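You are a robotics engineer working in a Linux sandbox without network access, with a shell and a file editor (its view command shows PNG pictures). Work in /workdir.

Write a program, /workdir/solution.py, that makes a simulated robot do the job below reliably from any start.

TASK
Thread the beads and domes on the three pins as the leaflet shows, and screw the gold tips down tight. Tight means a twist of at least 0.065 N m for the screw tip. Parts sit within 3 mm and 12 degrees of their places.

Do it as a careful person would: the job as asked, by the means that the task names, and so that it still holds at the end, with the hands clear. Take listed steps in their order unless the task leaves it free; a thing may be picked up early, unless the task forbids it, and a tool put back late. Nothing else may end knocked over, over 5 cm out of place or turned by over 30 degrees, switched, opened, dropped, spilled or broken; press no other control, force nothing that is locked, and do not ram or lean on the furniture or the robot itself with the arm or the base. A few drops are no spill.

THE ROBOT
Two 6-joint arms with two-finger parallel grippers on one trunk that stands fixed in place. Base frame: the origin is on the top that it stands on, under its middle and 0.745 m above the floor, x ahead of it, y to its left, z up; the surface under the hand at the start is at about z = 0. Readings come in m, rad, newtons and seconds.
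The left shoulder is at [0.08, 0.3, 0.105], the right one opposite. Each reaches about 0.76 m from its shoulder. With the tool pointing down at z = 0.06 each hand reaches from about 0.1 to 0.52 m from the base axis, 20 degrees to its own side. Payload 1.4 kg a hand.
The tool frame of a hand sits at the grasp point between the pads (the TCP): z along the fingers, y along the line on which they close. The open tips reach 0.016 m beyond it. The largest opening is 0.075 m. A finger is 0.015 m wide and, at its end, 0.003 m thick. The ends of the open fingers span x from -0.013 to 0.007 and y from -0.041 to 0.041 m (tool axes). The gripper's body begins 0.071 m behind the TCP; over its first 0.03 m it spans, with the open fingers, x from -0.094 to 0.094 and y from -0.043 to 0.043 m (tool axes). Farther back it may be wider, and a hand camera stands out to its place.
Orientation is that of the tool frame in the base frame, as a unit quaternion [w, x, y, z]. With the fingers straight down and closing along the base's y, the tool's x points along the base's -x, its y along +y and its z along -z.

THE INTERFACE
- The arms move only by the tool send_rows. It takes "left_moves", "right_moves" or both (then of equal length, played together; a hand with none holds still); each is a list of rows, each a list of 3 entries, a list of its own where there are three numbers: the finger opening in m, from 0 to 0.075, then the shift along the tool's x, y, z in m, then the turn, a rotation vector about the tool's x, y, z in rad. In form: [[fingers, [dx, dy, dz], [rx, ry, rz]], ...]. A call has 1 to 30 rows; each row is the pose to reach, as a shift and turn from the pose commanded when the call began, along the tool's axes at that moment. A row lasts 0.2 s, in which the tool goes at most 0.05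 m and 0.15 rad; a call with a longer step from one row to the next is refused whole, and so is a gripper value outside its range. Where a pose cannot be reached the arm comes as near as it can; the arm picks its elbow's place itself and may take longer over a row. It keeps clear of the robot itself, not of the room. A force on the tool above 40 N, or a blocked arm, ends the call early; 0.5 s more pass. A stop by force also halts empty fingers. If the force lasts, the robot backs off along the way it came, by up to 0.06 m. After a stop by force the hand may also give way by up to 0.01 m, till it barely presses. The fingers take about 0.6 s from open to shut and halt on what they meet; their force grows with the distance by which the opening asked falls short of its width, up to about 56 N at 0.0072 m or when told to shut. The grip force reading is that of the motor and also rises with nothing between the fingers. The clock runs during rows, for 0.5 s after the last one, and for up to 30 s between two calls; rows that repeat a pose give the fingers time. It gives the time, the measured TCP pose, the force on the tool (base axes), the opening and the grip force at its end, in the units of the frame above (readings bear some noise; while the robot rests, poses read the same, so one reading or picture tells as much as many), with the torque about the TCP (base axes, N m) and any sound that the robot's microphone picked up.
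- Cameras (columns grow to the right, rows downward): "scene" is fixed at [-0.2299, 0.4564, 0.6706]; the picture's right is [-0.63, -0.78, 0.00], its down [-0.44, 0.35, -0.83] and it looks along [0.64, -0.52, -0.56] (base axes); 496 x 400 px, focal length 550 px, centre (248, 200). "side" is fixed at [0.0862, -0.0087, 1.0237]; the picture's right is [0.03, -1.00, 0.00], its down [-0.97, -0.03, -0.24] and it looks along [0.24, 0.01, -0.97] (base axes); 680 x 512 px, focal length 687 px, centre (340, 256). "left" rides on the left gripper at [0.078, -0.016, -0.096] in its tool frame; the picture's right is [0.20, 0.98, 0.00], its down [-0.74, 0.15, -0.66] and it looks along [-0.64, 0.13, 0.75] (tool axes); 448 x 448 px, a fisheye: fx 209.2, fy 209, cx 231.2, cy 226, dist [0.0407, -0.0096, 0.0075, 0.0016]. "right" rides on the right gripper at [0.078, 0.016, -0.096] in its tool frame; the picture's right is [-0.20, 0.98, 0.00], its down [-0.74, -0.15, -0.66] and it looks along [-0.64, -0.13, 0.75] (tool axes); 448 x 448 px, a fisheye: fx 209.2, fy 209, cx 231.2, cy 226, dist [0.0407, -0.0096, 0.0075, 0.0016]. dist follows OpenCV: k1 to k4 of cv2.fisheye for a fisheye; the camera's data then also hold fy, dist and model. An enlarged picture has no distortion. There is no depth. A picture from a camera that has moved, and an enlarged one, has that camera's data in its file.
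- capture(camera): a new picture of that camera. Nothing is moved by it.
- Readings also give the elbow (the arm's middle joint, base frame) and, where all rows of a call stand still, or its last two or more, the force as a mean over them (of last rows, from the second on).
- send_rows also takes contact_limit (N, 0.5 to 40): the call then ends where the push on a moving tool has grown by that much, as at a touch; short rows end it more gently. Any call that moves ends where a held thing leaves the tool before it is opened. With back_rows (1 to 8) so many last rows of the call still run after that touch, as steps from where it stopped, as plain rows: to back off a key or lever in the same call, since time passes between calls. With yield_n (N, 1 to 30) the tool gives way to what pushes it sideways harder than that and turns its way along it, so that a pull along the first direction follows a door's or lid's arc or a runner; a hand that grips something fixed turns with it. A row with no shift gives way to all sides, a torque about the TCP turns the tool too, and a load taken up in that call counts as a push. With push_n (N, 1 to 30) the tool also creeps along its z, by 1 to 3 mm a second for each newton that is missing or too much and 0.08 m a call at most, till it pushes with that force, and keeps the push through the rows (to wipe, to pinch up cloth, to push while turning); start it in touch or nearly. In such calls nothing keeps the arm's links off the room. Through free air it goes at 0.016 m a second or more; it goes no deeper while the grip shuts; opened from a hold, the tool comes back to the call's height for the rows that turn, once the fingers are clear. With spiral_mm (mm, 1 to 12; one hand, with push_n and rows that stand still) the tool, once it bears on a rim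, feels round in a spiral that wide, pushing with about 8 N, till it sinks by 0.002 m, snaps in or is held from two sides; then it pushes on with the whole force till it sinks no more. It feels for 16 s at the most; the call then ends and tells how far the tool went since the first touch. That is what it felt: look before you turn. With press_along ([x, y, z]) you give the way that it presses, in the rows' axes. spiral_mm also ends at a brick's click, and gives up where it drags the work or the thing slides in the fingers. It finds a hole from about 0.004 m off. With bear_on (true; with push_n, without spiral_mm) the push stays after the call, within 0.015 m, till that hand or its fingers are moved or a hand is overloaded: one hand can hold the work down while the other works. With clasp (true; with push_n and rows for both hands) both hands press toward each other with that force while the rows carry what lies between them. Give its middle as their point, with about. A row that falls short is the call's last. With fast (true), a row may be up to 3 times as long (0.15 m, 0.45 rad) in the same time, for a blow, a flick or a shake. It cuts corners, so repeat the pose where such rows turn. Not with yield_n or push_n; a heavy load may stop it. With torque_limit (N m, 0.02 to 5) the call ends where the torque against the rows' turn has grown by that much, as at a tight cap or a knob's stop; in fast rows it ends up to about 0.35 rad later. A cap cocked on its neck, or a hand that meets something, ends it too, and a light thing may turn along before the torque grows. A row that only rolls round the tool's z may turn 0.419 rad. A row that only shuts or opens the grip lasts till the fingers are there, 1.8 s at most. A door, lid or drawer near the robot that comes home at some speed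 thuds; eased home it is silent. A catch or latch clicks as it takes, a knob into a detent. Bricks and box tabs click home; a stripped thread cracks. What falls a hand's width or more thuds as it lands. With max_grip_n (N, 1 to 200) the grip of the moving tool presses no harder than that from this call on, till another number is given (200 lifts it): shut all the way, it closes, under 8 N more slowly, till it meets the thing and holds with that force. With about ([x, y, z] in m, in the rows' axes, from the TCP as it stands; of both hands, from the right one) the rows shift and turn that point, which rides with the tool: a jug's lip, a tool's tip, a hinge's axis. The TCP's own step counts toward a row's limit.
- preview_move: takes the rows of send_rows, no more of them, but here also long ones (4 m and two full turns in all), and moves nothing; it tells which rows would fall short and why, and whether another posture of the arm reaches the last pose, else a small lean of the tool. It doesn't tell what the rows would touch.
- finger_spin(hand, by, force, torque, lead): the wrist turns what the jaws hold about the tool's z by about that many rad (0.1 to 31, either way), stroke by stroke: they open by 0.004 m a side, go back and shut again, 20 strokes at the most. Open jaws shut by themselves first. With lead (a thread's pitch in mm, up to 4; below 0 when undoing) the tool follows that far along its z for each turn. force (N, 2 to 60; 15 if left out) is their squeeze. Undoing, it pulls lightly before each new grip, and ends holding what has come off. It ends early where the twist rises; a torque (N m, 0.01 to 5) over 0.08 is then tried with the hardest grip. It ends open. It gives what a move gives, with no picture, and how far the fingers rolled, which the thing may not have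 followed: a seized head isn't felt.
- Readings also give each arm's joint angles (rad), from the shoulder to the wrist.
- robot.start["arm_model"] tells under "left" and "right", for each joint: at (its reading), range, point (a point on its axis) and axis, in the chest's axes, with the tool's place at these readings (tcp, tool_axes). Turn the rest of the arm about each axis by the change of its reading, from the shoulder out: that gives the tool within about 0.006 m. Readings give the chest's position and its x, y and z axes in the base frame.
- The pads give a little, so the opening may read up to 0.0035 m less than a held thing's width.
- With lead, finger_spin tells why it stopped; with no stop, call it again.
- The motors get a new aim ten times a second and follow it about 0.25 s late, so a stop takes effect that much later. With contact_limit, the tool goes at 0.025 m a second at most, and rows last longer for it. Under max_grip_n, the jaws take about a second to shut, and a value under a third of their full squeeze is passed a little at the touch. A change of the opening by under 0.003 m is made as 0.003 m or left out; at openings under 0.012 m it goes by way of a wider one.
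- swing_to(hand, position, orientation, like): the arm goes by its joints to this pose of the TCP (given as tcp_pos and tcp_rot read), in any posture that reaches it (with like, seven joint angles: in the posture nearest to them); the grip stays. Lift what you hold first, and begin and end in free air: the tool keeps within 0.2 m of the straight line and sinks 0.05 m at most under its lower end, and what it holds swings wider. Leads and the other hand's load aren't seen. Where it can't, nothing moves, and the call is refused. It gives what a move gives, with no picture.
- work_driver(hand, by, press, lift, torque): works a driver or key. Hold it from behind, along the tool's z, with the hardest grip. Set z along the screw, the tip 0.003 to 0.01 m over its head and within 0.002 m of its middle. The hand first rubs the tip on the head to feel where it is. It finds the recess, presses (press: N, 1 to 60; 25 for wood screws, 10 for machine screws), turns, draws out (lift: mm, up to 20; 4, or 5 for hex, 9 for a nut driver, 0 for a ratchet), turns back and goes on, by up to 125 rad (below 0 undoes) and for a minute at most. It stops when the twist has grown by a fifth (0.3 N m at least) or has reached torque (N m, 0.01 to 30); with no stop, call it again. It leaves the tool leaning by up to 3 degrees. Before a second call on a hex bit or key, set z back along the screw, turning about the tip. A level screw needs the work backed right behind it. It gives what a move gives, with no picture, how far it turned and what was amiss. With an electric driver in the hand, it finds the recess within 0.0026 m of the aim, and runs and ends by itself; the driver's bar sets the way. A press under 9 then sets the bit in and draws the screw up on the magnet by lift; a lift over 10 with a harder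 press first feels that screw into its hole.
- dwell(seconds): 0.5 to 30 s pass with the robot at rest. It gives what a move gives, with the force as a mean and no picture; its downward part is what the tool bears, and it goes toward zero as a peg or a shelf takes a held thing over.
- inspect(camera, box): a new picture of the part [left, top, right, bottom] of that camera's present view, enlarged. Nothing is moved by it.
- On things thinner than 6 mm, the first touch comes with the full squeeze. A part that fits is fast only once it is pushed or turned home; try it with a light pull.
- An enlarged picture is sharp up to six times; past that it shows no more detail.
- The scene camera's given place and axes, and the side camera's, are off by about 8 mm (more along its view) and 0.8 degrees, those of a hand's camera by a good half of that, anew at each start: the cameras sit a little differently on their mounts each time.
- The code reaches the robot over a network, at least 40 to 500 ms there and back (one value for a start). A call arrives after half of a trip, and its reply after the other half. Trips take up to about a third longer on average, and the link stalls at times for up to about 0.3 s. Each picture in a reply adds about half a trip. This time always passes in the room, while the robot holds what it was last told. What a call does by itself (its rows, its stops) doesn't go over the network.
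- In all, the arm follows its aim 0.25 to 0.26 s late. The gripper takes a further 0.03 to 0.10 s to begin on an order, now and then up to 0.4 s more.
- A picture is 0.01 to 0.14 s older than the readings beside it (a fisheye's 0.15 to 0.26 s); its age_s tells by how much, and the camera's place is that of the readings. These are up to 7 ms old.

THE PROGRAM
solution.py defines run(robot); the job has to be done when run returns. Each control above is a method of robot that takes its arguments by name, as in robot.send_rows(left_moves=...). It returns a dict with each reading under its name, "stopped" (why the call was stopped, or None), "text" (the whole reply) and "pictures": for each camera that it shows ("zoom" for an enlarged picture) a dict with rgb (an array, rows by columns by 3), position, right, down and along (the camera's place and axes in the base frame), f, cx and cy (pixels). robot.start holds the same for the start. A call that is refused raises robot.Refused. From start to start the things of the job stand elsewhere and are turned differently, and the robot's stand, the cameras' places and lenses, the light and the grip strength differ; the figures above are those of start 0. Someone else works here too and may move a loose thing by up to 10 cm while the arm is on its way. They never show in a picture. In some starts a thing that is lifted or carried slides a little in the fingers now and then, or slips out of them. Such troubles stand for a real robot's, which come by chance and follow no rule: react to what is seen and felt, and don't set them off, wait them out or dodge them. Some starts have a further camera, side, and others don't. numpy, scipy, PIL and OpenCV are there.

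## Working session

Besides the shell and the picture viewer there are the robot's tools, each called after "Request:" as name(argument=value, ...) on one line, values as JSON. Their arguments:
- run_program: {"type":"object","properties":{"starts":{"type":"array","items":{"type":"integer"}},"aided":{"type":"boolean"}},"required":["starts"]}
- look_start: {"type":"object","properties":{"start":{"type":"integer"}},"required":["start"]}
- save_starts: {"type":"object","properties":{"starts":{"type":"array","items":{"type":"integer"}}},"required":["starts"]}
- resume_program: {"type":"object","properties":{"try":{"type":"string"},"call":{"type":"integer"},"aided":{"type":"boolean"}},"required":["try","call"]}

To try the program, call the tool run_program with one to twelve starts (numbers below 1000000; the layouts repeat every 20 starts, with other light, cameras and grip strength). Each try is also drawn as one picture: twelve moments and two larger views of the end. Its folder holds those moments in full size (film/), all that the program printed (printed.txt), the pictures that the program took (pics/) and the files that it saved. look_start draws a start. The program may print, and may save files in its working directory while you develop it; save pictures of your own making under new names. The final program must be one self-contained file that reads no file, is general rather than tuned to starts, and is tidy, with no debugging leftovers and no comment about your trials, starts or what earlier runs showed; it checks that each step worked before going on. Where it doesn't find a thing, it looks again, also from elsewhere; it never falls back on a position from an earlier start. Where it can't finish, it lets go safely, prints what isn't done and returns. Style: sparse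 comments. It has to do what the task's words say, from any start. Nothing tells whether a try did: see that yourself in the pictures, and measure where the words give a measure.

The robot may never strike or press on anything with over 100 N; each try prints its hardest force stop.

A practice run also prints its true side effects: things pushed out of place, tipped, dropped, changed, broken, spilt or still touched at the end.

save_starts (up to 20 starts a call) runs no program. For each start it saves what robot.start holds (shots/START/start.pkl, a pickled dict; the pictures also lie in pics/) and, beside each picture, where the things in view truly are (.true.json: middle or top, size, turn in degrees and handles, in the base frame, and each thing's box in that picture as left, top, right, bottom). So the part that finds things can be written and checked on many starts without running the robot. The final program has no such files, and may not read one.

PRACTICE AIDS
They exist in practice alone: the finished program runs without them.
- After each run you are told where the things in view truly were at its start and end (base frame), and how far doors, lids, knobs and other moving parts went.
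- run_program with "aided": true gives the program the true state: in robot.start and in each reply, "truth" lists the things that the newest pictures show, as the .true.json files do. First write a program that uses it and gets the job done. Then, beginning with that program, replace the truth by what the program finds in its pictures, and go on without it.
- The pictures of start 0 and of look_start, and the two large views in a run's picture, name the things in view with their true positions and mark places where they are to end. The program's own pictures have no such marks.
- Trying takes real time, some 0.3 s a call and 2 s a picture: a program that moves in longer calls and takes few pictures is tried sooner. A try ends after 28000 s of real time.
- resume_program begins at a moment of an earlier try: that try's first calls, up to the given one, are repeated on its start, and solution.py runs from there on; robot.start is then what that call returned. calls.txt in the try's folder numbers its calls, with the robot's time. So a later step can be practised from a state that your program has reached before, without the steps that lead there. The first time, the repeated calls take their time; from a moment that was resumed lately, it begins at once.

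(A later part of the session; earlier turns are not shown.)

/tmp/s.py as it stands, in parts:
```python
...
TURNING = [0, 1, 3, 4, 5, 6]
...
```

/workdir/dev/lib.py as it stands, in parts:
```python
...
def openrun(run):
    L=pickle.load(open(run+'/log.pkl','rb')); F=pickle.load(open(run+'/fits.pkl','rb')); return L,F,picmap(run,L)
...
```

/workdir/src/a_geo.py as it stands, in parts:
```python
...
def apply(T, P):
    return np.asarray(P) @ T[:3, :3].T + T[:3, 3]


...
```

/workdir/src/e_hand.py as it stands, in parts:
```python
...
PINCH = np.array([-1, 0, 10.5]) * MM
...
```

Request:
run_program(starts=[583440,899961,766882,604923,508385,255726,500827,680288,510209,934610,859277,121179])

```text
start 583440: the program ran to its end; ended at 1461 s after 665 calls; force stops 0; side effects: none; picture: runs/026_start583440/film.png
truly, at the start (base frame, m): spacer bead middle [0.298, 0.088, 0.023], turned -86.0 degrees; silk bead middle [0.357, 0.092, 0.028], turned -86.0 degrees; small dome middle [0.427, 0.107, 0.027], turned -86.0 degrees; spacer bead middle [0.294, 0.133, 0.023], turned -86.0 degrees; silk bead middle [0.354, 0.137, 0.028], turned -86.0 degrees; small dome middle [0.444, -0.142, 0.027], turned -86.0 degrees; spacer bead middle [0.291, 0.178, 0.023], turned -86.0 degrees; silk bead middle [0.377, -0.182, 0.028], turned -86.0 degrees; pearl bead middle [0.38, -0.227, 0.026], turned -86.0 degrees; silk bead middle [0.374, -0.137, 0.028], turned -86.0 degrees; spacer bead middle [0.314, -0.142, 0.023], turned -86.0 degrees; large dome middle [0.422, 0.172, 0.028], turned -86.0 degrees; screw tip middle [0.449, -0.202, 0.03], turned -86.0 degrees; screw tip middle [0.452, -0.247, 0.03], turned -86.0 degrees; screw tip middle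 [0.32, -0.231, 0.03], turned -86.0 degrees; orange t-shirt middle [0.347, 0.417, 0.032], its own corners (two of the hem, then the upper outer ends) [[0.269, 0.407, 0.001], [0.34, 0.42, 0.001], [0.403, 0.322, 0.001], [0.287, 0.489, 0.001]], the middle of its top edge [0.433, 0.4, 0.005], 20% lying open
truly, at the end (base frame, m): spacer bead middle [0.353, 0.021, 0.05], turned -7.0 degrees; silk bead middle [0.353, 0.021, 0.063], turned 15.0 degrees; small dome middle [0.353, 0.022, 0.079], turned 128.0 degrees; spacer bead middle [0.356, -0.023, 0.05], turned -100.0 degrees; silk bead middle [0.356, -0.024, 0.093], turned -98.0 degrees; small dome middle [0.358, -0.068, 0.079], turned -56.0 degrees; spacer bead middle [0.356, -0.024, 0.105], turned -87.0 degrees; silk bead middle [0.356, -0.024, 0.063], turned -62.0 degrees; pearl bead middle [0.356, -0.024, 0.078], turned -49.0 degrees; silk bead middle [0.359, -0.068, 0.063], turned 96.0 degrees; spacer bead middle [0.359, -0.068, 0.05], turned 33.0 degrees; large dome middle [0.356, -0.023, 0.119], turned 80.0 degrees; screw tip middle [0.353, 0.021, 0.098], turned -68.0 degrees; screw tip middle [0.356, -0.024, 0.139], turned -98.0 degrees; screw tip middle [0.359, -0.069, 0.098], turned -82.0 degrees; orange t-shirt middle [0.347, 0.417, 0.032], its own corners (two of the hem, then the upper outer ends) [[0.269, 0.407, 0.001], [0.34, 0.42, 0.001], [0.403, 0.322, 0.001], [0.287, 0.489, 0.001]], the middle of its top edge [0.433, 0.4, 0.005], 20% lying open

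start 899961: the program ran to its end; ended at 1475 s after 679 calls; force stops 0; side effects: none; picture: runs/026_start899961/film.png
truly, at the start (base frame, m): spacer bead middle [0.281, 0.113, 0.023], turned -85.0 degrees; silk bead middle [0.341, 0.119, 0.028], turned -85.0 degrees; small dome middle [0.409, 0.135, 0.027], turned -85.0 degrees; spacer bead middle [0.277, 0.158, 0.023], turned -85.0 degrees; silk bead middle [0.336, 0.163, 0.028], turned -85.0 degrees; small dome middle [0.433, -0.114, 0.027], turned -85.0 degrees; spacer bead middle [0.273, 0.203, 0.023], turned -85.0 degrees; silk bead middle [0.366, -0.155, 0.028], turned -85.0 degrees; pearl bead middle [0.37, -0.2, 0.026], turned -85.0 degrees; silk bead middle [0.362, -0.11, 0.028], turned -85.0 degrees; spacer bead middle [0.302, -0.116, 0.023], turned -85.0 degrees; large dome middle [0.403, 0.2, 0.028], turned -85.0 degrees; screw tip middle [0.438, -0.174, 0.03], turned -85.0 degrees; screw tip middle [0.442, -0.218, 0.03], turned -85.0 degrees; screw tip middle [0.311, -0.206, 0.03], turned -85.0 degrees; orange t-shirt middle [0.323, 0.443, 0.032], its own corners (two of the hem, then the upper outer ends) [[0.245, 0.431, 0.001], [0.316, 0.446, 0.001], [0.382, 0.349, 0.001], [0.262, 0.514, 0.001]], the middle of its top edge [0.409, 0.428, 0.005], 20% lying open
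truly, at the end (base frame, m): spacer bead middle [0.338, 0.047, 0.05], turned 135.0 degrees; silk bead middle [0.338, 0.047, 0.063], turned -143.0 degrees; small dome middle [0.337, 0.047, 0.079], turned -59.0 degrees; spacer bead middle [0.342, 0.003, 0.05], turned -101.0 degrees; silk bead middle [0.342, 0.002, 0.093], turned -85.0 degrees; small dome middle [0.346, -0.042, 0.079], turned -17.0 degrees; spacer bead middle [0.342, 0.002, 0.105], turned -92.0 degrees; silk bead middle [0.342, 0.002, 0.063], turned -63.0 degrees; pearl bead middle [0.341, 0.003, 0.078], turned -47.0 degrees; silk bead middle [0.346, -0.042, 0.063], turned -122.0 degrees; spacer bead middle [0.346, -0.042, 0.05], turned 124.0 degrees; large dome middle [0.342, 0.003, 0.119], turned 132.0 degrees; screw tip middle [0.338, 0.048, 0.098], turned -75.0 degrees; screw tip middle [0.342, 0.003, 0.139], turned -114.0 degrees; screw tip middle [0.345, -0.042, 0.098], turned -91.0 degrees; orange t-shirt middle [0.323, 0.443, 0.032], its own corners (two of the hem, then the upper outer ends) [[0.245, 0.431, 0.001], [0.316, 0.446, 0.001], [0.382, 0.349, 0.001], [0.262, 0.514, 0.001]], the middle of its top edge [0.409, 0.428, 0.005], 20% lying open

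start 766882: the program ran to its end; ended at 1223 s after 679 calls; force stops 0; side effects: none; picture: runs/026_start766882/film.png
truly, at the start (base frame, m): spacer bead middle [0.293, 0.053, 0.023], turned -89.0 degrees; silk bead middle [0.353, 0.053, 0.028], turned -89.0 degrees; small dome middle [0.423, 0.064, 0.027], turned -89.0 degrees; spacer bead middle [0.293, 0.098, 0.023], turned -89.0 degrees; silk bead middle [0.353, 0.098, 0.028], turned -89.0 degrees; small dome middle [0.426, -0.186, 0.027], turned -89.0 degrees; spacer bead middle [0.292, 0.143, 0.023], turned -89.0 degrees; silk bead middle [0.356, -0.222, 0.028], turned -89.0 degrees; pearl bead middle [0.357, -0.267, 0.026], turned -89.0 degrees; silk bead middle [0.356, -0.177, 0.028], turned -89.0 degrees; spacer bead middle [0.296, -0.177, 0.023], turned -89.0 degrees; large dome middle [0.423, 0.129, 0.028], turned -89.0 degrees; screw tip middle [0.427, -0.246, 0.03], turned -89.0 degrees; screw tip middle [0.427, -0.291, 0.03], turned -89.0 degrees; screw tip middle [0.297, -0.267, 0.03], turned -89.0 degrees; orange t-shirt middle [0.363, 0.378, 0.032], its own corners (two of the hem, then the upper outer ends) [[0.284, 0.372, 0.001], [0.356, 0.381, 0.001], [0.413, 0.28, 0.001], [0.308, 0.454, 0.001]], the middle of its top edge [0.447, 0.356, 0.005], 20% lying open
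truly, at the end (base frame, m): spacer bead middle [0.345, -0.017, 0.05], turned 47.0 degrees; silk bead middle [0.345, -0.017, 0.063], turned 107.0 degrees; small dome middle [0.344, -0.016, 0.079], turned 39.0 degrees; spacer bead middle [0.344, -0.062, 0.05], turned -85.0 degrees; silk bead middle [0.345, -0.062, 0.093], turned -96.0 degrees; small dome middle [0.345, -0.106, 0.079], turned -55.0 degrees; spacer bead middle [0.345, -0.062, 0.105], turned -88.0 degrees; silk bead middle [0.345, -0.062, 0.063], turned -55.0 degrees; pearl bead middle [0.345, -0.062, 0.078], turned -49.0 degrees; silk bead middle [0.345, -0.106, 0.063], turned 58.0 degrees; spacer bead middle [0.345, -0.106, 0.05], turned 22.0 degrees; large dome middle [0.345, -0.061, 0.119], turned -131.0 degrees; screw tip middle [0.345, -0.017, 0.098], turned -75.0 degrees; screw tip middle [0.345, -0.062, 0.139], turned -101.0 degrees; screw tip middle [0.345, -0.107, 0.098], turned -90.0 degrees; orange t-shirt middle [0.363, 0.378, 0.032], its own corners (two of the hem, then the upper outer ends) [[0.284, 0.372, 0.001], [0.356, 0.381, 0.001], [0.413, 0.28, 0.001], [0.308, 0.454, 0.001]], the middle of its top edge [0.447, 0.356, 0.005], 20% lying open

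start 604923: the program ran to its end; ended at 1438 s after 751 calls; force stops 0; side effects: none; picture: runs/026_start604923/film.png
truly, at the start (base frame, m): spacer bead middle [0.271, 0.099, 0.023], turned -96.0 degrees; silk bead middle [0.33, 0.093, 0.028], turned -96.0 degrees; small dome middle [0.401, 0.096, 0.027], turned -96.0 degrees; spacer bead middle [0.275, 0.143, 0.023], turned -96.0 degrees; silk bead middle [0.335, 0.138, 0.028], turned -96.0 degrees; small dome middle [0.377, -0.153, 0.027], turned -96.0 degrees; spacer bead middle [0.279, 0.188, 0.023], turned -96.0 degrees; silk bead middle [0.304, -0.181, 0.028], turned -96.0 degrees; pearl bead middle [0.299, -0.226, 0.026], turned -96.0 degrees; silk bead middle [0.308, -0.136, 0.028], turned -96.0 degrees; spacer bead middle [0.248, -0.13, 0.023], turned -96.0 degrees; large dome middle [0.407, 0.161, 0.028], turned -96.0 degrees; screw tip middle [0.371, -0.213, 0.03], turned -96.0 degrees; screw tip middle [0.366, -0.257, 0.03], turned -96.0 degrees; screw tip middle [0.24, -0.22, 0.03], turned -96.0 degrees; orange t-shirt middle [0.375, 0.414, 0.032], its own corners (two of the hem, then the upper outer ends) [[0.296, 0.418, 0.001], [0.368, 0.419, 0.001], [0.414, 0.311, 0.001], [0.328, 0.496, 0.001]], the middle of its top edge [0.456, 0.384, 0.005], 20% lying open
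truly, at the end (base frame, m): spacer bead middle [0.314, 0.024, 0.05], turned -48.0 degrees; silk bead middle [0.313, 0.024, 0.063], turned -18.0 degrees; small dome middle [0.314, 0.024, 0.079], turned 68.0 degrees; spacer bead middle [0.309, -0.02, 0.05], turned -109.0 degrees; silk bead middle [0.31, -0.02, 0.093], turned -117.0 degrees; small dome middle [0.305, -0.065, 0.079], turned -78.0 degrees; spacer bead middle [0.31, -0.02, 0.105], turned -117.0 degrees; silk bead middle [0.31, -0.021, 0.063], turned -117.0 degrees; pearl bead middle [0.309, -0.021, 0.078], turned -58.0 degrees; silk bead middle [0.305, -0.065, 0.063], turned -85.0 degrees; spacer bead middle [0.305, -0.065, 0.05], turned -94.0 degrees; large dome middle [0.31, -0.02, 0.119], turned -65.0 degrees; screw tip middle [0.305, -0.065, 0.098], turned -79.0 degrees; screw tip middle [0.309, -0.02, 0.139], turned -103.0 degrees; screw tip middle [0.314, 0.024, 0.098], turned -45.0 degrees; orange t-shirt middle [0.375, 0.414, 0.032], its own corners (two of the hem, then the upper outer ends) [[0.296, 0.418, 0.001], [0.368, 0.419, 0.001], [0.414, 0.311, 0.001], [0.328, 0.496, 0.001]], the middle of its top edge [0.456, 0.384, 0.005], 20% lying open

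start 508385: the program ran to its end; ended at 1566 s after 639 calls; force stops 0; side effects: none; picture: runs/026_start508385/film.png
truly, at the start (base frame, m): spacer bead middle [0.237, 0.154, 0.023], turned -93.0 degrees; silk bead middle [0.297, 0.151, 0.028], turned -93.0 degrees; small dome middle [0.367, 0.158, 0.027], turned -93.0 degrees; spacer bead middle [0.239, 0.199, 0.023], turned -93.0 degrees; silk bead middle [0.299, 0.196, 0.028], turned -93.0 degrees; small dome middle [0.356, -0.092, 0.027], turned -93.0 degrees; spacer bead middle [0.241, 0.244, 0.023], turned -93.0 degrees; silk bead middle [0.284, -0.124, 0.028], turned -93.0 degrees; pearl bead middle [0.282, -0.169, 0.026], turned -93.0 degrees; silk bead middle [0.287, -0.079, 0.028], turned -93.0 degrees; spacer bead middle [0.227, -0.076, 0.023], turned -93.0 degrees; large dome middle [0.37, 0.223, 0.028], turned -93.0 degrees; screw tip middle [0.353, -0.152, 0.03], turned -93.0 degrees; screw tip middle [0.351, -0.197, 0.03], turned -93.0 degrees; screw tip middle [0.222, -0.166, 0.03], turned -93.0 degrees; orange t-shirt middle [0.325, 0.474, 0.032], its own corners (two of the hem, then the upper outer ends) [[0.246, 0.474, 0.001], [0.318, 0.478, 0.001], [0.369, 0.374, 0.001], [0.274, 0.554, 0.001]], the middle of its top edge [0.407, 0.448, 0.005], 20% lying open
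truly, at the end (base frame, m): spacer bead middle [0.285, 0.081, 0.05], turned 65.0 degrees; silk bead middle [0.285, 0.081, 0.063], turned 145.0 degrees; small dome middle [0.284, 0.081, 0.079], turned 78.0 degrees; spacer bead middle [0.281, 0.036, 0.05], turned -92.0 degrees; silk bead middle [0.282, 0.036, 0.093], turned -52.0 degrees; small dome middle [0.279, -0.009, 0.079], turned 110.0 degrees; spacer bead middle [0.282, 0.036, 0.105], turned -60.0 degrees; silk bead middle [0.282, 0.036, 0.063], turned -55.0 degrees; pearl bead middle [0.282, 0.036, 0.078], turned -48.0 degrees; silk bead middle [0.28, -0.008, 0.063], turned 142.0 degrees; spacer bead middle [0.28, -0.008, 0.05], turned 61.0 degrees; large dome middle [0.282, 0.037, 0.119], turned 111.0 degrees; screw tip middle [0.284, 0.081, 0.098], turned -69.0 degrees; screw tip middle [0.282, 0.036, 0.139], turned -106.0 degrees; screw tip middle [0.28, -0.009, 0.098], turned -71.0 degrees; orange t-shirt middle [0.325, 0.474, 0.032], its own corners (two of the hem, then the upper outer ends) [[0.246, 0.474, 0.001], [0.318, 0.478, 0.001], [0.369, 0.374, 0.001], [0.274, 0.554, 0.001]], the middle of its top edge [0.407, 0.448, 0.005], 20% lying open

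start 255726: the program ran to its end; ended at 1299 s after 645 calls; force stops 0; side effects: none; picture: runs/026_start255726/film.png
truly, at the start (base frame, m): spacer bead middle [0.224, 0.137, 0.023], turned -89.0 degrees; silk bead middle [0.284, 0.138, 0.028], turned -89.0 degrees; small dome middle [0.354, 0.148, 0.027], turned -89.0 degrees; spacer bead middle [0.223, 0.182, 0.023], turned -89.0 degrees; silk bead middle [0.283, 0.183, 0.028], turned -89.0 degrees; small dome middle [0.356, -0.102, 0.027], turned -89.0 degrees; spacer bead middle [0.223, 0.227, 0.023], turned -89.0 degrees; silk bead middle [0.287, -0.137, 0.028], turned -89.0 degrees; pearl bead middle [0.287, -0.182, 0.026], turned -89.0 degrees; silk bead middle [0.286, -0.092, 0.028], turned -89.0 degrees; spacer bead middle [0.226, -0.093, 0.023], turned -89.0 degrees; large dome middle [0.353, 0.213, 0.028], turned -89.0 degrees; screw tip middle [0.357, -0.162, 0.03], turned -89.0 degrees; screw tip middle [0.357, -0.207, 0.03], turned -89.0 degrees; screw tip middle [0.227, -0.183, 0.03], turned -89.0 degrees; orange t-shirt middle [0.293, 0.462, 0.032], its own corners (two of the hem, then the upper outer ends) [[0.214, 0.457, 0.001], [0.286, 0.466, 0.001], [0.343, 0.364, 0.001], [0.238, 0.538, 0.001]], the middle of its top edge [0.377, 0.44, 0.005], 20% lying open
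truly, at the end (base frame, m): spacer bead middle [0.275, 0.066, 0.05], turned -45.0 degrees; silk bead middle [0.275, 0.066, 0.063], turned -23.0 degrees; small dome middle [0.275, 0.066, 0.079], turned 34.0 degrees; spacer bead middle [0.275, 0.022, 0.05], turned -111.0 degrees; silk bead middle [0.275, 0.022, 0.093], turned -98.0 degrees; small dome middle [0.276, -0.023, 0.079], turned 15.0 degrees; spacer bead middle [0.275, 0.022, 0.105], turned -156.0 degrees; silk bead middle [0.275, 0.021, 0.063], turned -71.0 degrees; pearl bead middle [0.275, 0.021, 0.078], turned -58.0 degrees; silk bead middle [0.276, -0.023, 0.063], turned -23.0 degrees; spacer bead middle [0.275, -0.023, 0.05], turned -58.0 degrees; large dome middle [0.276, 0.022, 0.119], turned -104.0 degrees; screw tip middle [0.275, 0.067, 0.098], turned -81.0 degrees; screw tip middle [0.275, 0.022, 0.139], turned -116.0 degrees; screw tip middle [0.275, -0.023, 0.098], turned -74.0 degrees; orange t-shirt middle [0.293, 0.462, 0.032], its own corners (two of the hem, then the upper outer ends) [[0.214, 0.457, 0.001], [0.286, 0.466, 0.001], [0.343, 0.364, 0.001], [0.238, 0.538, 0.001]], the middle of its top edge [0.377, 0.44, 0.005], 20% lying open

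start 500827: the program ran to its end; ended at 1334 s after 688 calls; force stops 1, the hardest at 40 N; side effects: none; picture: runs/026_start500827/film.png
truly, at the start (base frame, m): spacer bead middle [0.187, 0.088, 0.023], turned -93.0 degrees; silk bead middle [0.247, 0.085, 0.028], turned -93.0 degrees; small dome middle [0.318, 0.092, 0.027], turned -93.0 degrees; spacer bead middle [0.189, 0.133, 0.023], turned -93.0 degrees; silk bead middle [0.249, 0.13, 0.028], turned -93.0 degrees; small dome middle [0.306, -0.158, 0.027], turned -93.0 degrees; spacer bead middle [0.192, 0.178, 0.023], turned -93.0 degrees; silk bead middle [0.234, -0.19, 0.028], turned -93.0 degrees; pearl bead middle [0.232, -0.235, 0.026], turned -93.0 degrees; silk bead middle [0.236, -0.145, 0.028], turned -93.0 degrees; spacer bead middle [0.176, -0.142, 0.023], turned -93.0 degrees; large dome middle [0.321, 0.157, 0.028], turned -93.0 degrees; screw tip middle [0.303, -0.218, 0.03], turned -93.0 degrees; screw tip middle [0.3, -0.263, 0.03], turned -93.0 degrees; screw tip middle [0.172, -0.232, 0.03], turned -93.0 degrees; orange t-shirt middle [0.276, 0.408, 0.032], its own corners (two of the hem, then the upper outer ends) [[0.197, 0.408, 0.001], [0.269, 0.412, 0.001], [0.32, 0.307, 0.001], [0.225, 0.488, 0.001]], the middle of its top edge [0.358, 0.382, 0.005], 20% lying open
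truly, at the end (base frame, m): spacer bead middle [0.235, 0.015, 0.05], turned -72.0 degrees; silk bead middle [0.235, 0.015, 0.063], turned -61.0 degrees; small dome middle [0.235, 0.015, 0.079], turned -19.0 degrees; spacer bead middle [0.232, -0.029, 0.05], turned -134.0 degrees; silk bead middle [0.232, -0.029, 0.093], turned -114.0 degrees; small dome middle [0.229, -0.075, 0.079], turned -35.0 degrees; spacer bead middle [0.232, -0.029, 0.105], turned -160.0 degrees; silk bead middle [0.232, -0.03, 0.063], turned -53.0 degrees; pearl bead middle [0.232, -0.03, 0.078], turned -21.0 degrees; silk bead middle [0.229, -0.075, 0.063], turned -68.0 degrees; spacer bead middle [0.23, -0.075, 0.05], turned -43.0 degrees; large dome middle [0.232, -0.029, 0.119], turned -129.0 degrees; screw tip middle [0.229, -0.075, 0.098], turned -75.0 degrees; screw tip middle [0.234, 0.015, 0.098], turned -64.0 degrees; screw tip middle [0.232, -0.03, 0.139], turned -69.0 degrees; orange t-shirt middle [0.276, 0.408, 0.032], its own corners (two of the hem, then the upper outer ends) [[0.197, 0.408, 0.001], [0.269, 0.412, 0.001], [0.32, 0.307, 0.001], [0.225, 0.488, 0.001]], the middle of its top edge [0.358, 0.382, 0.005], 20% lying open

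start 680288: the program ran to its end; ended at 1235 s after 668 calls; force stops 0; side effects: none; picture: runs/026_start680288/film.png
truly, at the start (base frame, m): spacer bead middle [0.191, 0.069, 0.023], turned -90.0 degrees; silk bead middle [0.251, 0.069, 0.028], turned -90.0 degrees; small dome middle [0.321, 0.079, 0.027], turned -90.0 degrees; spacer bead middle [0.191, 0.114, 0.023], turned -90.0 degrees; silk bead middle [0.251, 0.114, 0.028], turned -90.0 degrees; small dome middle [0.321, -0.171, 0.027], turned -90.0 degrees; spacer bead middle [0.19, 0.159, 0.023], turned -90.0 degrees; silk bead middle [0.251, -0.206, 0.028], turned -90.0 degrees; pearl bead middle [0.252, -0.251, 0.026], turned -90.0 degrees; silk bead middle [0.251, -0.161, 0.028], turned -90.0 degrees; spacer bead middle [0.191, -0.161, 0.023], turned -90.0 degrees; large dome middle [0.32, 0.144, 0.028], turned -90.0 degrees; screw tip middle [0.322, -0.231, 0.03], turned -90.0 degrees; screw tip middle [0.322, -0.276, 0.03], turned -90.0 degrees; screw tip middle [0.192, -0.251, 0.03], turned -90.0 degrees; orange t-shirt middle [0.263, 0.394, 0.032], its own corners (two of the hem, then the upper outer ends) [[0.184, 0.389, 0.001], [0.256, 0.397, 0.001], [0.312, 0.295, 0.001], [0.208, 0.47, 0.001]], the middle of its top edge [0.347, 0.371, 0.005], 20% lying open
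truly, at the end (base frame, m): spacer bead middle [0.241, -0.002, 0.05], turned -40.0 degrees; silk bead middle [0.241, -0.002, 0.063], turned -14.0 degrees; small dome middle [0.241, -0.002, 0.079], turned 88.0 degrees; spacer bead middle [0.241, -0.046, 0.05], turned -111.0 degrees; silk bead middle [0.241, -0.047, 0.093], turned -103.0 degrees; small dome middle [0.241, -0.092, 0.079], turned -70.0 degrees; spacer bead middle [0.241, -0.047, 0.105], turned -131.0 degrees; silk bead middle [0.241, -0.046, 0.063], turned -32.0 degrees; pearl bead middle [0.241, -0.046, 0.078], turned -20.0 degrees; silk bead middle [0.241, -0.092, 0.063], turned -78.0 degrees; spacer bead middle [0.241, -0.092, 0.05], turned -45.0 degrees; large dome middle [0.241, -0.046, 0.119], turned -20.0 degrees; screw tip middle [0.241, -0.091, 0.098], turned -81.0 degrees; screw tip middle [0.241, -0.046, 0.139], turned -97.0 degrees; screw tip middle [0.241, -0.001, 0.098], turned -21.0 degrees; orange t-shirt middle [0.263, 0.394, 0.032], its own corners (two of the hem, then the upper outer ends) [[0.184, 0.389, 0.001], [0.256, 0.397, 0.001], [0.312, 0.295, 0.001], [0.208, 0.47, 0.001]], the middle of its top edge [0.347, 0.371, 0.005], 20% lying open

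start 510209: the program ran to its end; ended at 1578 s after 661 calls; force stops 0; side effects: none; picture: runs/026_start510209/film.png
truly, at the start (base frame, m): spacer bead middle [0.215, 0.098, 0.023], turned -90.0 degrees; silk bead middle [0.275, 0.097, 0.028], turned -90.0 degrees; small dome middle [0.345, 0.107, 0.027], turned -90.0 degrees; spacer bead middle [0.215, 0.143, 0.023], turned -90.0 degrees; silk bead middle [0.275, 0.142, 0.028], turned -90.0 degrees; small dome middle [0.343, -0.143, 0.027], turned -90.0 degrees; spacer bead middle [0.216, 0.188, 0.023], turned -90.0 degrees; silk bead middle [0.273, -0.178, 0.028], turned -90.0 degrees; pearl bead middle [0.273, -0.223, 0.026], turned -90.0 degrees; silk bead middle [0.273, -0.133, 0.028], turned -90.0 degrees; spacer bead middle [0.213, -0.132, 0.023], turned -90.0 degrees; large dome middle [0.345, 0.172, 0.028], turned -90.0 degrees; screw tip middle [0.343, -0.203, 0.03], turned -90.0 degrees; screw tip middle [0.342, -0.248, 0.03], turned -90.0 degrees; screw tip middle [0.213, -0.222, 0.03], turned -90.0 degrees; orange t-shirt middle [0.29, 0.422, 0.032], its own corners (two of the hem, then the upper outer ends) [[0.211, 0.418, 0.001], [0.284, 0.425, 0.001], [0.339, 0.322, 0.001], [0.236, 0.499, 0.001]], the middle of its top edge [0.374, 0.398, 0.005], 20% lying open
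truly, at the end (base frame, m): spacer bead middle [0.265, 0.027, 0.05], turned 125.0 degrees; silk bead middle [0.265, 0.027, 0.063], turned -128.0 degrees; small dome middle [0.265, 0.027, 0.079], turned -122.0 degrees; spacer bead middle [0.264, -0.018, 0.05], turned -139.0 degrees; silk bead middle [0.264, -0.019, 0.093], turned -100.0 degrees; small dome middle [0.263, -0.063, 0.079], turned -66.0 degrees; spacer bead middle [0.264, -0.019, 0.105], turned -161.0 degrees; silk bead middle [0.264, -0.018, 0.063], turned -74.0 degrees; pearl bead middle [0.264, -0.018, 0.078], turned -29.0 degrees; silk bead middle [0.263, -0.063, 0.063], turned -76.0 degrees; spacer bead middle [0.263, -0.063, 0.05], turned -57.0 degrees; large dome middle [0.264, -0.018, 0.119], turned -62.0 degrees; screw tip middle [0.264, -0.063, 0.098], turned -86.0 degrees; screw tip middle [0.264, -0.018, 0.139], turned -107.0 degrees; screw tip middle [0.265, 0.027, 0.098], turned -51.0 degrees; orange t-shirt middle [0.29, 0.422, 0.032], its own corners (two of the hem, then the upper outer ends) [[0.211, 0.418, 0.001], [0.284, 0.425, 0.001], [0.339, 0.322, 0.001], [0.236, 0.499, 0.001]], the middle of its top edge [0.374, 0.398, 0.005], 20% lying open

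start 934610: the program ran to its end; ended at 1219 s after 648 calls; force stops 0; side effects: none; picture: runs/026_start934610/film.png
truly, at the start (base frame, m): spacer bead middle [0.275, 0.247, 0.023], turned -84.0 degrees; silk bead middle [0.334, 0.253, 0.028], turned -84.0 degrees; small dome middle [0.403, 0.27, 0.027], turned -84.0 degrees; spacer bead middle [0.27, 0.292, 0.023], turned -84.0 degrees; silk bead middle [0.33, 0.298, 0.028], turned -84.0 degrees; small dome middle [0.428, 0.021, 0.027], turned -84.0 degrees; spacer bead middle [0.266, 0.337, 0.023], turned -84.0 degrees; silk bead middle [0.362, -0.021, 0.028], turned -84.0 degrees; pearl bead middle [0.366, -0.065, 0.026], turned -84.0 degrees; silk bead middle [0.357, 0.024, 0.028], turned -84.0 degrees; spacer bead middle [0.297, 0.018, 0.023], turned -84.0 degrees; large dome middle [0.397, 0.335, 0.028], turned -84.0 degrees; screw tip middle [0.434, -0.038, 0.03], turned -84.0 degrees; screw tip middle [0.438, -0.083, 0.03], turned -84.0 degrees; screw tip middle [0.306, -0.071, 0.03], turned -84.0 degrees; lumba bar middle [0.336, 0.138, 0.076], turned -84.0 degrees
truly, at the end (base frame, m): spacer bead middle [0.332, 0.182, 0.05], turned -123.0 degrees; silk bead middle [0.332, 0.182, 0.063], turned -100.0 degrees; small dome middle [0.331, 0.182, 0.079], turned -104.0 degrees; spacer bead middle [0.336, 0.138, 0.05], turned -118.0 degrees; silk bead middle [0.336, 0.138, 0.093], turned -101.0 degrees; small dome middle [0.34, 0.092, 0.079], turned -114.0 degrees; spacer bead middle [0.335, 0.137, 0.105], turned -162.0 degrees; silk bead middle [0.335, 0.138, 0.063], turned -58.0 degrees; pearl bead middle [0.336, 0.138, 0.078], turned -73.0 degrees; silk bead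 middle [0.34, 0.092, 0.063], turned -93.0 degrees; spacer bead middle [0.34, 0.092, 0.05], turned -62.0 degrees; large dome middle [0.336, 0.137, 0.119], turned -89.0 degrees; screw tip middle [0.332, 0.182, 0.098], turned -83.0 degrees; screw tip middle [0.336, 0.138, 0.139], turned -112.0 degrees; screw tip middle [0.34, 0.093, 0.098], turned -91.0 degrees; orange t-shirt middle [0.315, 0.577, 0.032], its own corners (two of the hem, then the upper outer ends) [[0.237, 0.565, 0.001], [0.308, 0.58, 0.001], [0.374, 0.484, 0.001], [0.253, 0.648, 0.001]], the middle of its top edge [0.401, 0.563, 0.005], 20% lying open

start 859277: the program ran to its end; ended at 1204 s after 648 calls; force stops 0; side effects: none; picture: runs/026_start859277/film.png
truly, at the start (base frame, m): spacer bead middle [0.278, 0.234, 0.023], turned -85.0 degrees; silk bead middle [0.338, 0.24, 0.028], turned -85.0 degrees; small dome middle [0.407, 0.257, 0.027], turned -85.0 degrees; spacer bead middle [0.274, 0.279, 0.023], turned -85.0 degrees; silk bead middle [0.334, 0.285, 0.028], turned -85.0 degrees; small dome middle [0.43, 0.008, 0.027], turned -85.0 degrees; spacer bead middle [0.27, 0.324, 0.023], turned -85.0 degrees; silk bead middle [0.364, -0.034, 0.028], turned -85.0 degrees; pearl bead middle [0.368, -0.078, 0.026], turned -85.0 degrees; silk bead middle [0.36, 0.011, 0.028], turned -85.0 degrees; spacer bead middle [0.3, 0.005, 0.023], turned -85.0 degrees; large dome middle [0.4, 0.321, 0.028], turned -85.0 degrees; screw tip middle [0.436, -0.052, 0.03], turned -85.0 degrees; screw tip middle [0.44, -0.097, 0.03], turned -85.0 degrees; screw tip middle [0.309, -0.084, 0.03], turned -85.0 degrees; lumba bar middle [0.339, 0.125, 0.076], turned -85.0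 degrees
truly, at the end (base frame, m): spacer bead middle [0.335, 0.17, 0.05], turned -107.0 degrees; silk bead middle [0.335, 0.17, 0.063], turned -98.0 degrees; small dome middle [0.335, 0.17, 0.079], turned -103.0 degrees; spacer bead middle [0.339, 0.125, 0.05], turned -128.0 degrees; silk bead middle [0.339, 0.125, 0.093], turned -111.0 degrees; small dome middle [0.342, 0.08, 0.079], turned -15.0 degrees; spacer bead middle [0.339, 0.125, 0.105], turned -151.0 degrees; silk bead middle [0.339, 0.125, 0.063], turned -52.0 degrees; pearl bead middle [0.339, 0.125, 0.078], turned -69.0 degrees; silk bead middle [0.342, 0.08, 0.063], turned -51.0 degrees; spacer bead middle [0.342, 0.08, 0.05], turned -30.0 degrees; large dome middle [0.339, 0.125, 0.119], turned -74.0 degrees; screw tip middle [0.335, 0.17, 0.098], turned -92.0 degrees; screw tip middle [0.339, 0.125, 0.139], turned -125.0 degrees; screw tip middle [0.343, 0.08, 0.098], turned -102.0 degrees; orange t-shirt middle [0.32, 0.564, 0.032], its own corners (two of the hem, then the upper outer ends) [[0.242, 0.552, 0.001], [0.313, 0.567, 0.001], [0.378, 0.471, 0.001], [0.258, 0.636, 0.001]], the middle of its top edge [0.406, 0.55, 0.005], 20% lying open

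start 121179: the program ran to its end; ended at 1308 s after 722 calls; force stops 0; side effects: none; picture: runs/026_start121179/film.png
truly, at the start (base frame, m): spacer bead middle [0.277, 0.134, 0.023], turned -84.0 degrees; silk bead middle [0.337, 0.14, 0.028], turned -84.0 degrees; small dome middle [0.406, 0.157, 0.027], turned -84.0 degrees; spacer bead middle [0.273, 0.178, 0.023], turned -84.0 degrees; silk bead middle [0.332, 0.184, 0.028], turned -84.0 degrees; small dome middle [0.43, -0.092, 0.027], turned -84.0 degrees; spacer bead middle [0.268, 0.223, 0.023], turned -84.0 degrees; silk bead middle [0.364, -0.134, 0.028], turned -84.0 degrees; pearl bead middle [0.369, -0.179, 0.026], turned -84.0 degrees; silk bead middle [0.36, -0.089, 0.028], turned -84.0 degrees; spacer bead middle [0.3, -0.095, 0.023], turned -84.0 degrees; large dome middle [0.399, 0.221, 0.028], turned -84.0 degrees; screw tip middle [0.436, -0.152, 0.03], turned -84.0 degrees; screw tip middle [0.441, -0.197, 0.03], turned -84.0 degrees; screw tip middle [0.309, -0.185, 0.03], turned -84.0 degrees; orange t-shirt middle [0.318, 0.464, 0.032], its own corners (two of the hem, then the upper outer ends) [[0.239, 0.451, 0.001], [0.311, 0.467, 0.001], [0.376, 0.37, 0.001], [0.256, 0.535, 0.001]], the middle of its top edge [0.403, 0.449, 0.005], 20% lying open
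truly, at the end (base frame, m): spacer bead middle [0.335, 0.069, 0.05], turned -70.0 degrees; silk bead middle [0.335, 0.069, 0.063], turned -68.0 degrees; small dome middle [0.335, 0.069, 0.079], turned -47.0 degrees; spacer bead middle [0.338, 0.025, 0.05], turned -99.0 degrees; silk bead middle [0.338, 0.024, 0.093], turned -104.0 degrees; small dome middle [0.343, -0.02, 0.079], turned -13.0 degrees; spacer bead middle [0.338, 0.024, 0.105], turned -133.0 degrees; silk bead middle [0.338, 0.024, 0.063], turned -63.0 degrees; pearl bead middle [0.339, 0.025, 0.078], turned -90.0 degrees; silk bead middle [0.343, -0.02, 0.063], turned -52.0 degrees; spacer bead middle [0.343, -0.021, 0.05], turned -68.0 degrees; large dome middle [0.338, 0.024, 0.119], turned -52.0 degrees; screw tip middle [0.334, 0.069, 0.098], turned -78.0 degrees; screw tip middle [0.338, 0.025, 0.139], turned -110.0 degrees; screw tip middle [0.343, -0.02, 0.098], turned -84.0 degrees; orange t-shirt middle [0.318, 0.464, 0.032], its own corners (two of the hem, then the upper outer ends) [[0.239, 0.451, 0.001], [0.311, 0.467, 0.001], [0.376, 0.37, 0.001], [0.256, 0.535, 0.001]], the middle of its top edge [0.403, 0.449, 0.005], 20% lying open
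```

```bash
cd /workdir; grep -E "TROUBLE|False|out of reach|REFUSED|TEXT" runs/026_start*/notes.txt | grep -v "torque grew" | sed 's/runs.026_start//; s/.notes.txt//' | cut -c1-200 | head -20; cat > dev/t40.py <<'E'
import glob,sys,re,numpy as np
for f in sorted(glob.glob('runs/%s_start*/notes.txt'%sys.argv[1])):
    o=[]
    for m in re.finditer(r'SCREW (\w+) ([\d.]+) \[([^\]]*)\]',open(f).read()):
        t=np.array(m[3].split(),float); k=np.argmax(t<-0.03) if (t<-0.03).any() else -4
        o.append('%s %s +%.2f (%s)'%(m[1][0],m[2],t[-1]-np.median(t[:9]),' '.join('%d'%round(x*100) for x in t[k:])))
    print(f[14:20],' | '.join(o))
E
python3 dev/t40.py 026
```

```text
500827:336 t=580   TEXT stops so far: 1, the hardest at 40 N | stopped in row 11 (right hand): the force on the tool passed its limit at 40 N (the readings are from after the stop); the commanded pose
500827:336 t=580 TROUBLE stopped in row 11 (right hand): the force on the tool passed its limit at 40 N (the readings are from after the stop); the commanded pose is now the measured one
500827:337 t=581   TEXT stops so far: 1, the hardest at 40 N
500827:338 t=582   TEXT stops so far: 1, the hardest at 40 N
500827:339 t=585   TEXT stops so far: 1, the hardest at 40 N
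500827:340 t=589   TEXT stops so far: 1, the hardest at 40 N
500827:341 t=592   TEXT stops so far: 1, the hardest at 40 N
500827:343 t=596   TEXT stops so far: 1, the hardest at 40 N
500827:344 t=600   TEXT stops so far: 1, the hardest at 40 N
500827:346 t=603   TEXT stops so far: 1, the hardest at 40 N
500827:348 t=607   TEXT stops so far: 1, the hardest at 40 N
500827:350 t=609   TEXT stops so far: 1, the hardest at 40 N
500827:351 t=616   TEXT stops so far: 1, the hardest at 40 N
500827:352 t=618   TEXT stops so far: 1, the hardest at 40 N
500827:353 t=624   TEXT stops so far: 1, the hardest at 40 N
500827:355 t=626   TEXT stops so far: 1, the hardest at 40 N
500827:356 t=634   TEXT stops so far: 1, the hardest at 40 N
500827:357 t=635   TEXT stops so far: 1, the hardest at 40 N
500827:358 t=641   TEXT stops so far: 1, the hardest at 40 N
500827:360 t=644   TEXT stops so far: 1, the hardest at 40 N
121179 r 38.7 +0.10 (-19 16) | l 38.8 +0.15 (-15 22) | m 39.6 +0.16 (-13 23)
255726 r 38.8 +0.17 (-16 21) | l 38.8 +0.15 (-5 22) | m 39.1 +0.09 (-11 15)
500827 r 38.7 +0.11 (-18 17) | l 38.7 +0.20 (-13 26) | m 39.4 +0.20 (-19 25)
508385 r 39.1 +0.15 (-17 22) | l 38.8 +0.13 (-19 20) | m 40.8 +0.10 (-17 16 -13 18)
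510209 r 38.6 +0.10 (-18 17) | l 38.6 +0.11 (-20 16) | m 39.0 +0.13 (-9 20)
583440 r 39.0 +0.19 (-20 25) | l 38.9 +0.14 (-12 20) | m 40.7 +0.15 (-11 12 -14 21)
604923 r 39.1 +0.13 (-18 19) | l 39.3 +0.13 (-12 19) | m 39.2 +0.19 (-11 24)
680288 r 38.8 +0.10 (-9 18) | l 38.9 +0.15 (7 8 4 22) | m 39.7 +0.12 (-17 18)
766882 r 38.7 +0.14 (-16 22) | l 38.8 +0.17 (-19 23) | m 40.5 +0.16 (-9 16 -12 24)
859277 r 38.7 +0.17 (-17 24) | l 38.7 +0.12 (-19 20) | m 39.1 +0.14 (-17 19)
899961 r 38.7 +0.13 (-17 21) | l 38.6 +0.20 (-19 28) | m 39.2 +0.17 (-12 23)
934610 r 38.8 +0.15 (-14 21) | l 38.8 +0.18 (-15 22) | m 39.1 +0.13 (-20 17)
```

```bash
cd /workdir; grep -E "TROUBLE|False|out of reach|REFUSED|jump" runs/026_start*/notes.txt | sed 's/runs.026_start//; s/.notes.txt//' | cut -c1-110 | head -20; cat > dev/t41.py <<'E'
exec(open('/workdir/dev/lib.py').read())
run=sys.argv[1]; h=sys.argv[2]; L,F,PM=openrun(run)
for i in range(int(sys.argv[3]),int(sys.argv[4])):
    n,k,r,st=L[i]
    if 'time_s' in r: print(i,[x for x in st if x in('turn','grip','trim','swing','stroke','back_off','rise')][-2:],len(k.get(h+'_moves',[])),np.array(r[h+'_joint angles'])[TURNING],'w %.1f'%(r[h+'_grip_width']*1e3),r[h+'_wrist_force'],(np.array(r[h+'_tcp_pos'])*1e3).round())
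    else: print(i,*['pinch %s'%(apply(f['tool'],PINCH)*1e3) for f in F if f['call']==i and 'tool' in f])
E
python3 dev/t41.py runs/026_start500827 right 325 339
```

```text
121179:589 t=999   ! look jump [1.0 -2.6 0.2] 0.59/281
255726:35 t=54   ! look jump [4.0 -4.6 -3.2] 0.81/266
255726:154 t=210   ! look jump [0.1 0.0 -7.1] 0.76/256
500827:44 t=62   ! look jump [5.8 -5.2 -3.9] 0.89/506
500827:60 t=81   ! look jump [1.5 -5.9 -0.6] 0.93/556
500827:218 t=278   ! look jump [-4.1 2.2 4.3] 0.90/558
500827:336 t=580 TROUBLE stopped in row 11 (right hand): the force on the tool passed its limit at 40 N (the r
508385:33 t=63   ! look jump [-0.6 -7.2 -1.0] 0.91/290
508385:135 t=236   ! look jump [-1.0 6.0 2.0] 0.77/361
508385:156 t=272   ! look jump [6.5 3.7 -0.8] 0.86/341
510209:12 t=25   ! look jump [3.7 4.5 -2.1] 0.92/300
510209:46 t=82   ! look jump [3.1 -5.4 -3.5] 0.88/460
510209:152 t=262   ! look jump [3.0 7.5 2.1] 0.88/408
510209:294 t=644   ! look jump [6.5 3.6 0.3] 0.89/248
510209:448 t=1063   ! look jump [-3.3 6.1 1.2] 0.92/254
604923:67 t=93   ! look jump [8.2 -2.8 -11.5] 0.93/569
604923:77 t=107   ! look jump [5.6 -9.4 -6.0] 0.88/539
604923:160 t=221   ! look jump [1.7 -10.5 0.8] 0.88/406
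604923:301 t=550   ! look jump [-1.1 -6.2 1.9] 0.88/247
604923:313 t=568   ! look jump [1.7 0.2 -7.6] 0.86/478
325 pinch [-0.34 43.84 99.64]
326 ['turn'] 16 [1.12 0.32 1.49 1.3  1.89 1.54] w 12.5 [-2.5, -6.9, -4.3] [226.  22. 111.]
327 ['turn', 'grip'] 2 [1.12 0.32 1.49 1.3  1.89 1.54] w 21.6 [-0.3, -1.1, -0.2] [227.  23. 111.]
328 pinch [-0.87 45.62 99.09]
329 ['stroke'] 27 [ 1.05  0.29  1.52  1.26  1.28 -1.32] w 21.6 [-4.2, -4.5, -2.3] [230.  12. 114.]
330 pinch [ -1.04  43.97 102.67]
331 ['stroke', 'trim'] 3 [ 1.05  0.3   1.52  1.25  1.28 -1.32] w 21.6 [-1.0, -0.1, -0.3] [231.  12. 110.]
332 pinch [-1.09 44.2  98.59]
333 ['stroke', 'grip'] 2 [ 1.05  0.3   1.52  1.25  1.28 -1.32] w 12.2 [-1.4, -1.7, -0.1] [231.  12. 110.]
334 ['stroke', 'turn'] 27 [1.11 0.31 1.51 1.27 1.88 1.52] w 12.2 [-2.2, -6.8, 0.1] [228.  22. 110.]
335 ['turn', 'grip'] 2 [1.11 0.31 1.51 1.27 1.88 1.52] w 22.4 [-1.3, -3.0, -1.6] [229.  22. 110.]
336 ['stroke'] 27 [1.08 0.2  1.66 0.98 1.7  0.49] w 22.4 [0.6, 0.6, -0.1] [228.  18. 110.]
337 ['back_off', 'grip'] 2 [1.09 0.2  1.65 0.98 1.7  0.51] w 22.4 [-0.7, -2.0, -0.8] [228.  19. 111.]
338 ['back_off', 'swing'] 0 [1.08 0.2  1.65 0.98 1.7  0.51] w 22.4 [-1.3, -2.1, -1.5] [228.  19. 111.]
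```

```bash
cd /workdir; cat src/[a-z]_*.py > solution.py; python3 -c "exec(open('solution.py').read())" && echo built; cmp solution.py old/clean_v4.py; grep -n -E "open\(|pickle|print\(|truth" solution.py; python3 - <<'E'
import random
print([random.randrange(1000,49999)*20+l for l in (4,11,12,13,14,15,16,18,7,0,19,17)])
E
```

```text
built
1164:        print(f'Not done: the tip on the {pin} pin does not get tight.')
1233:        print(f'Gave up: {trouble}. Not done:', ', '.join(f'{NAMES[kind]} on the {pin} pin' for kind, pin in todo))
1237:        print(f'The hands are not clear: {trouble}')
[717544, 657891, 233992, 967913, 31794, 465615, 287376, 204338, 125027, 119240, 657939, 347017]
```

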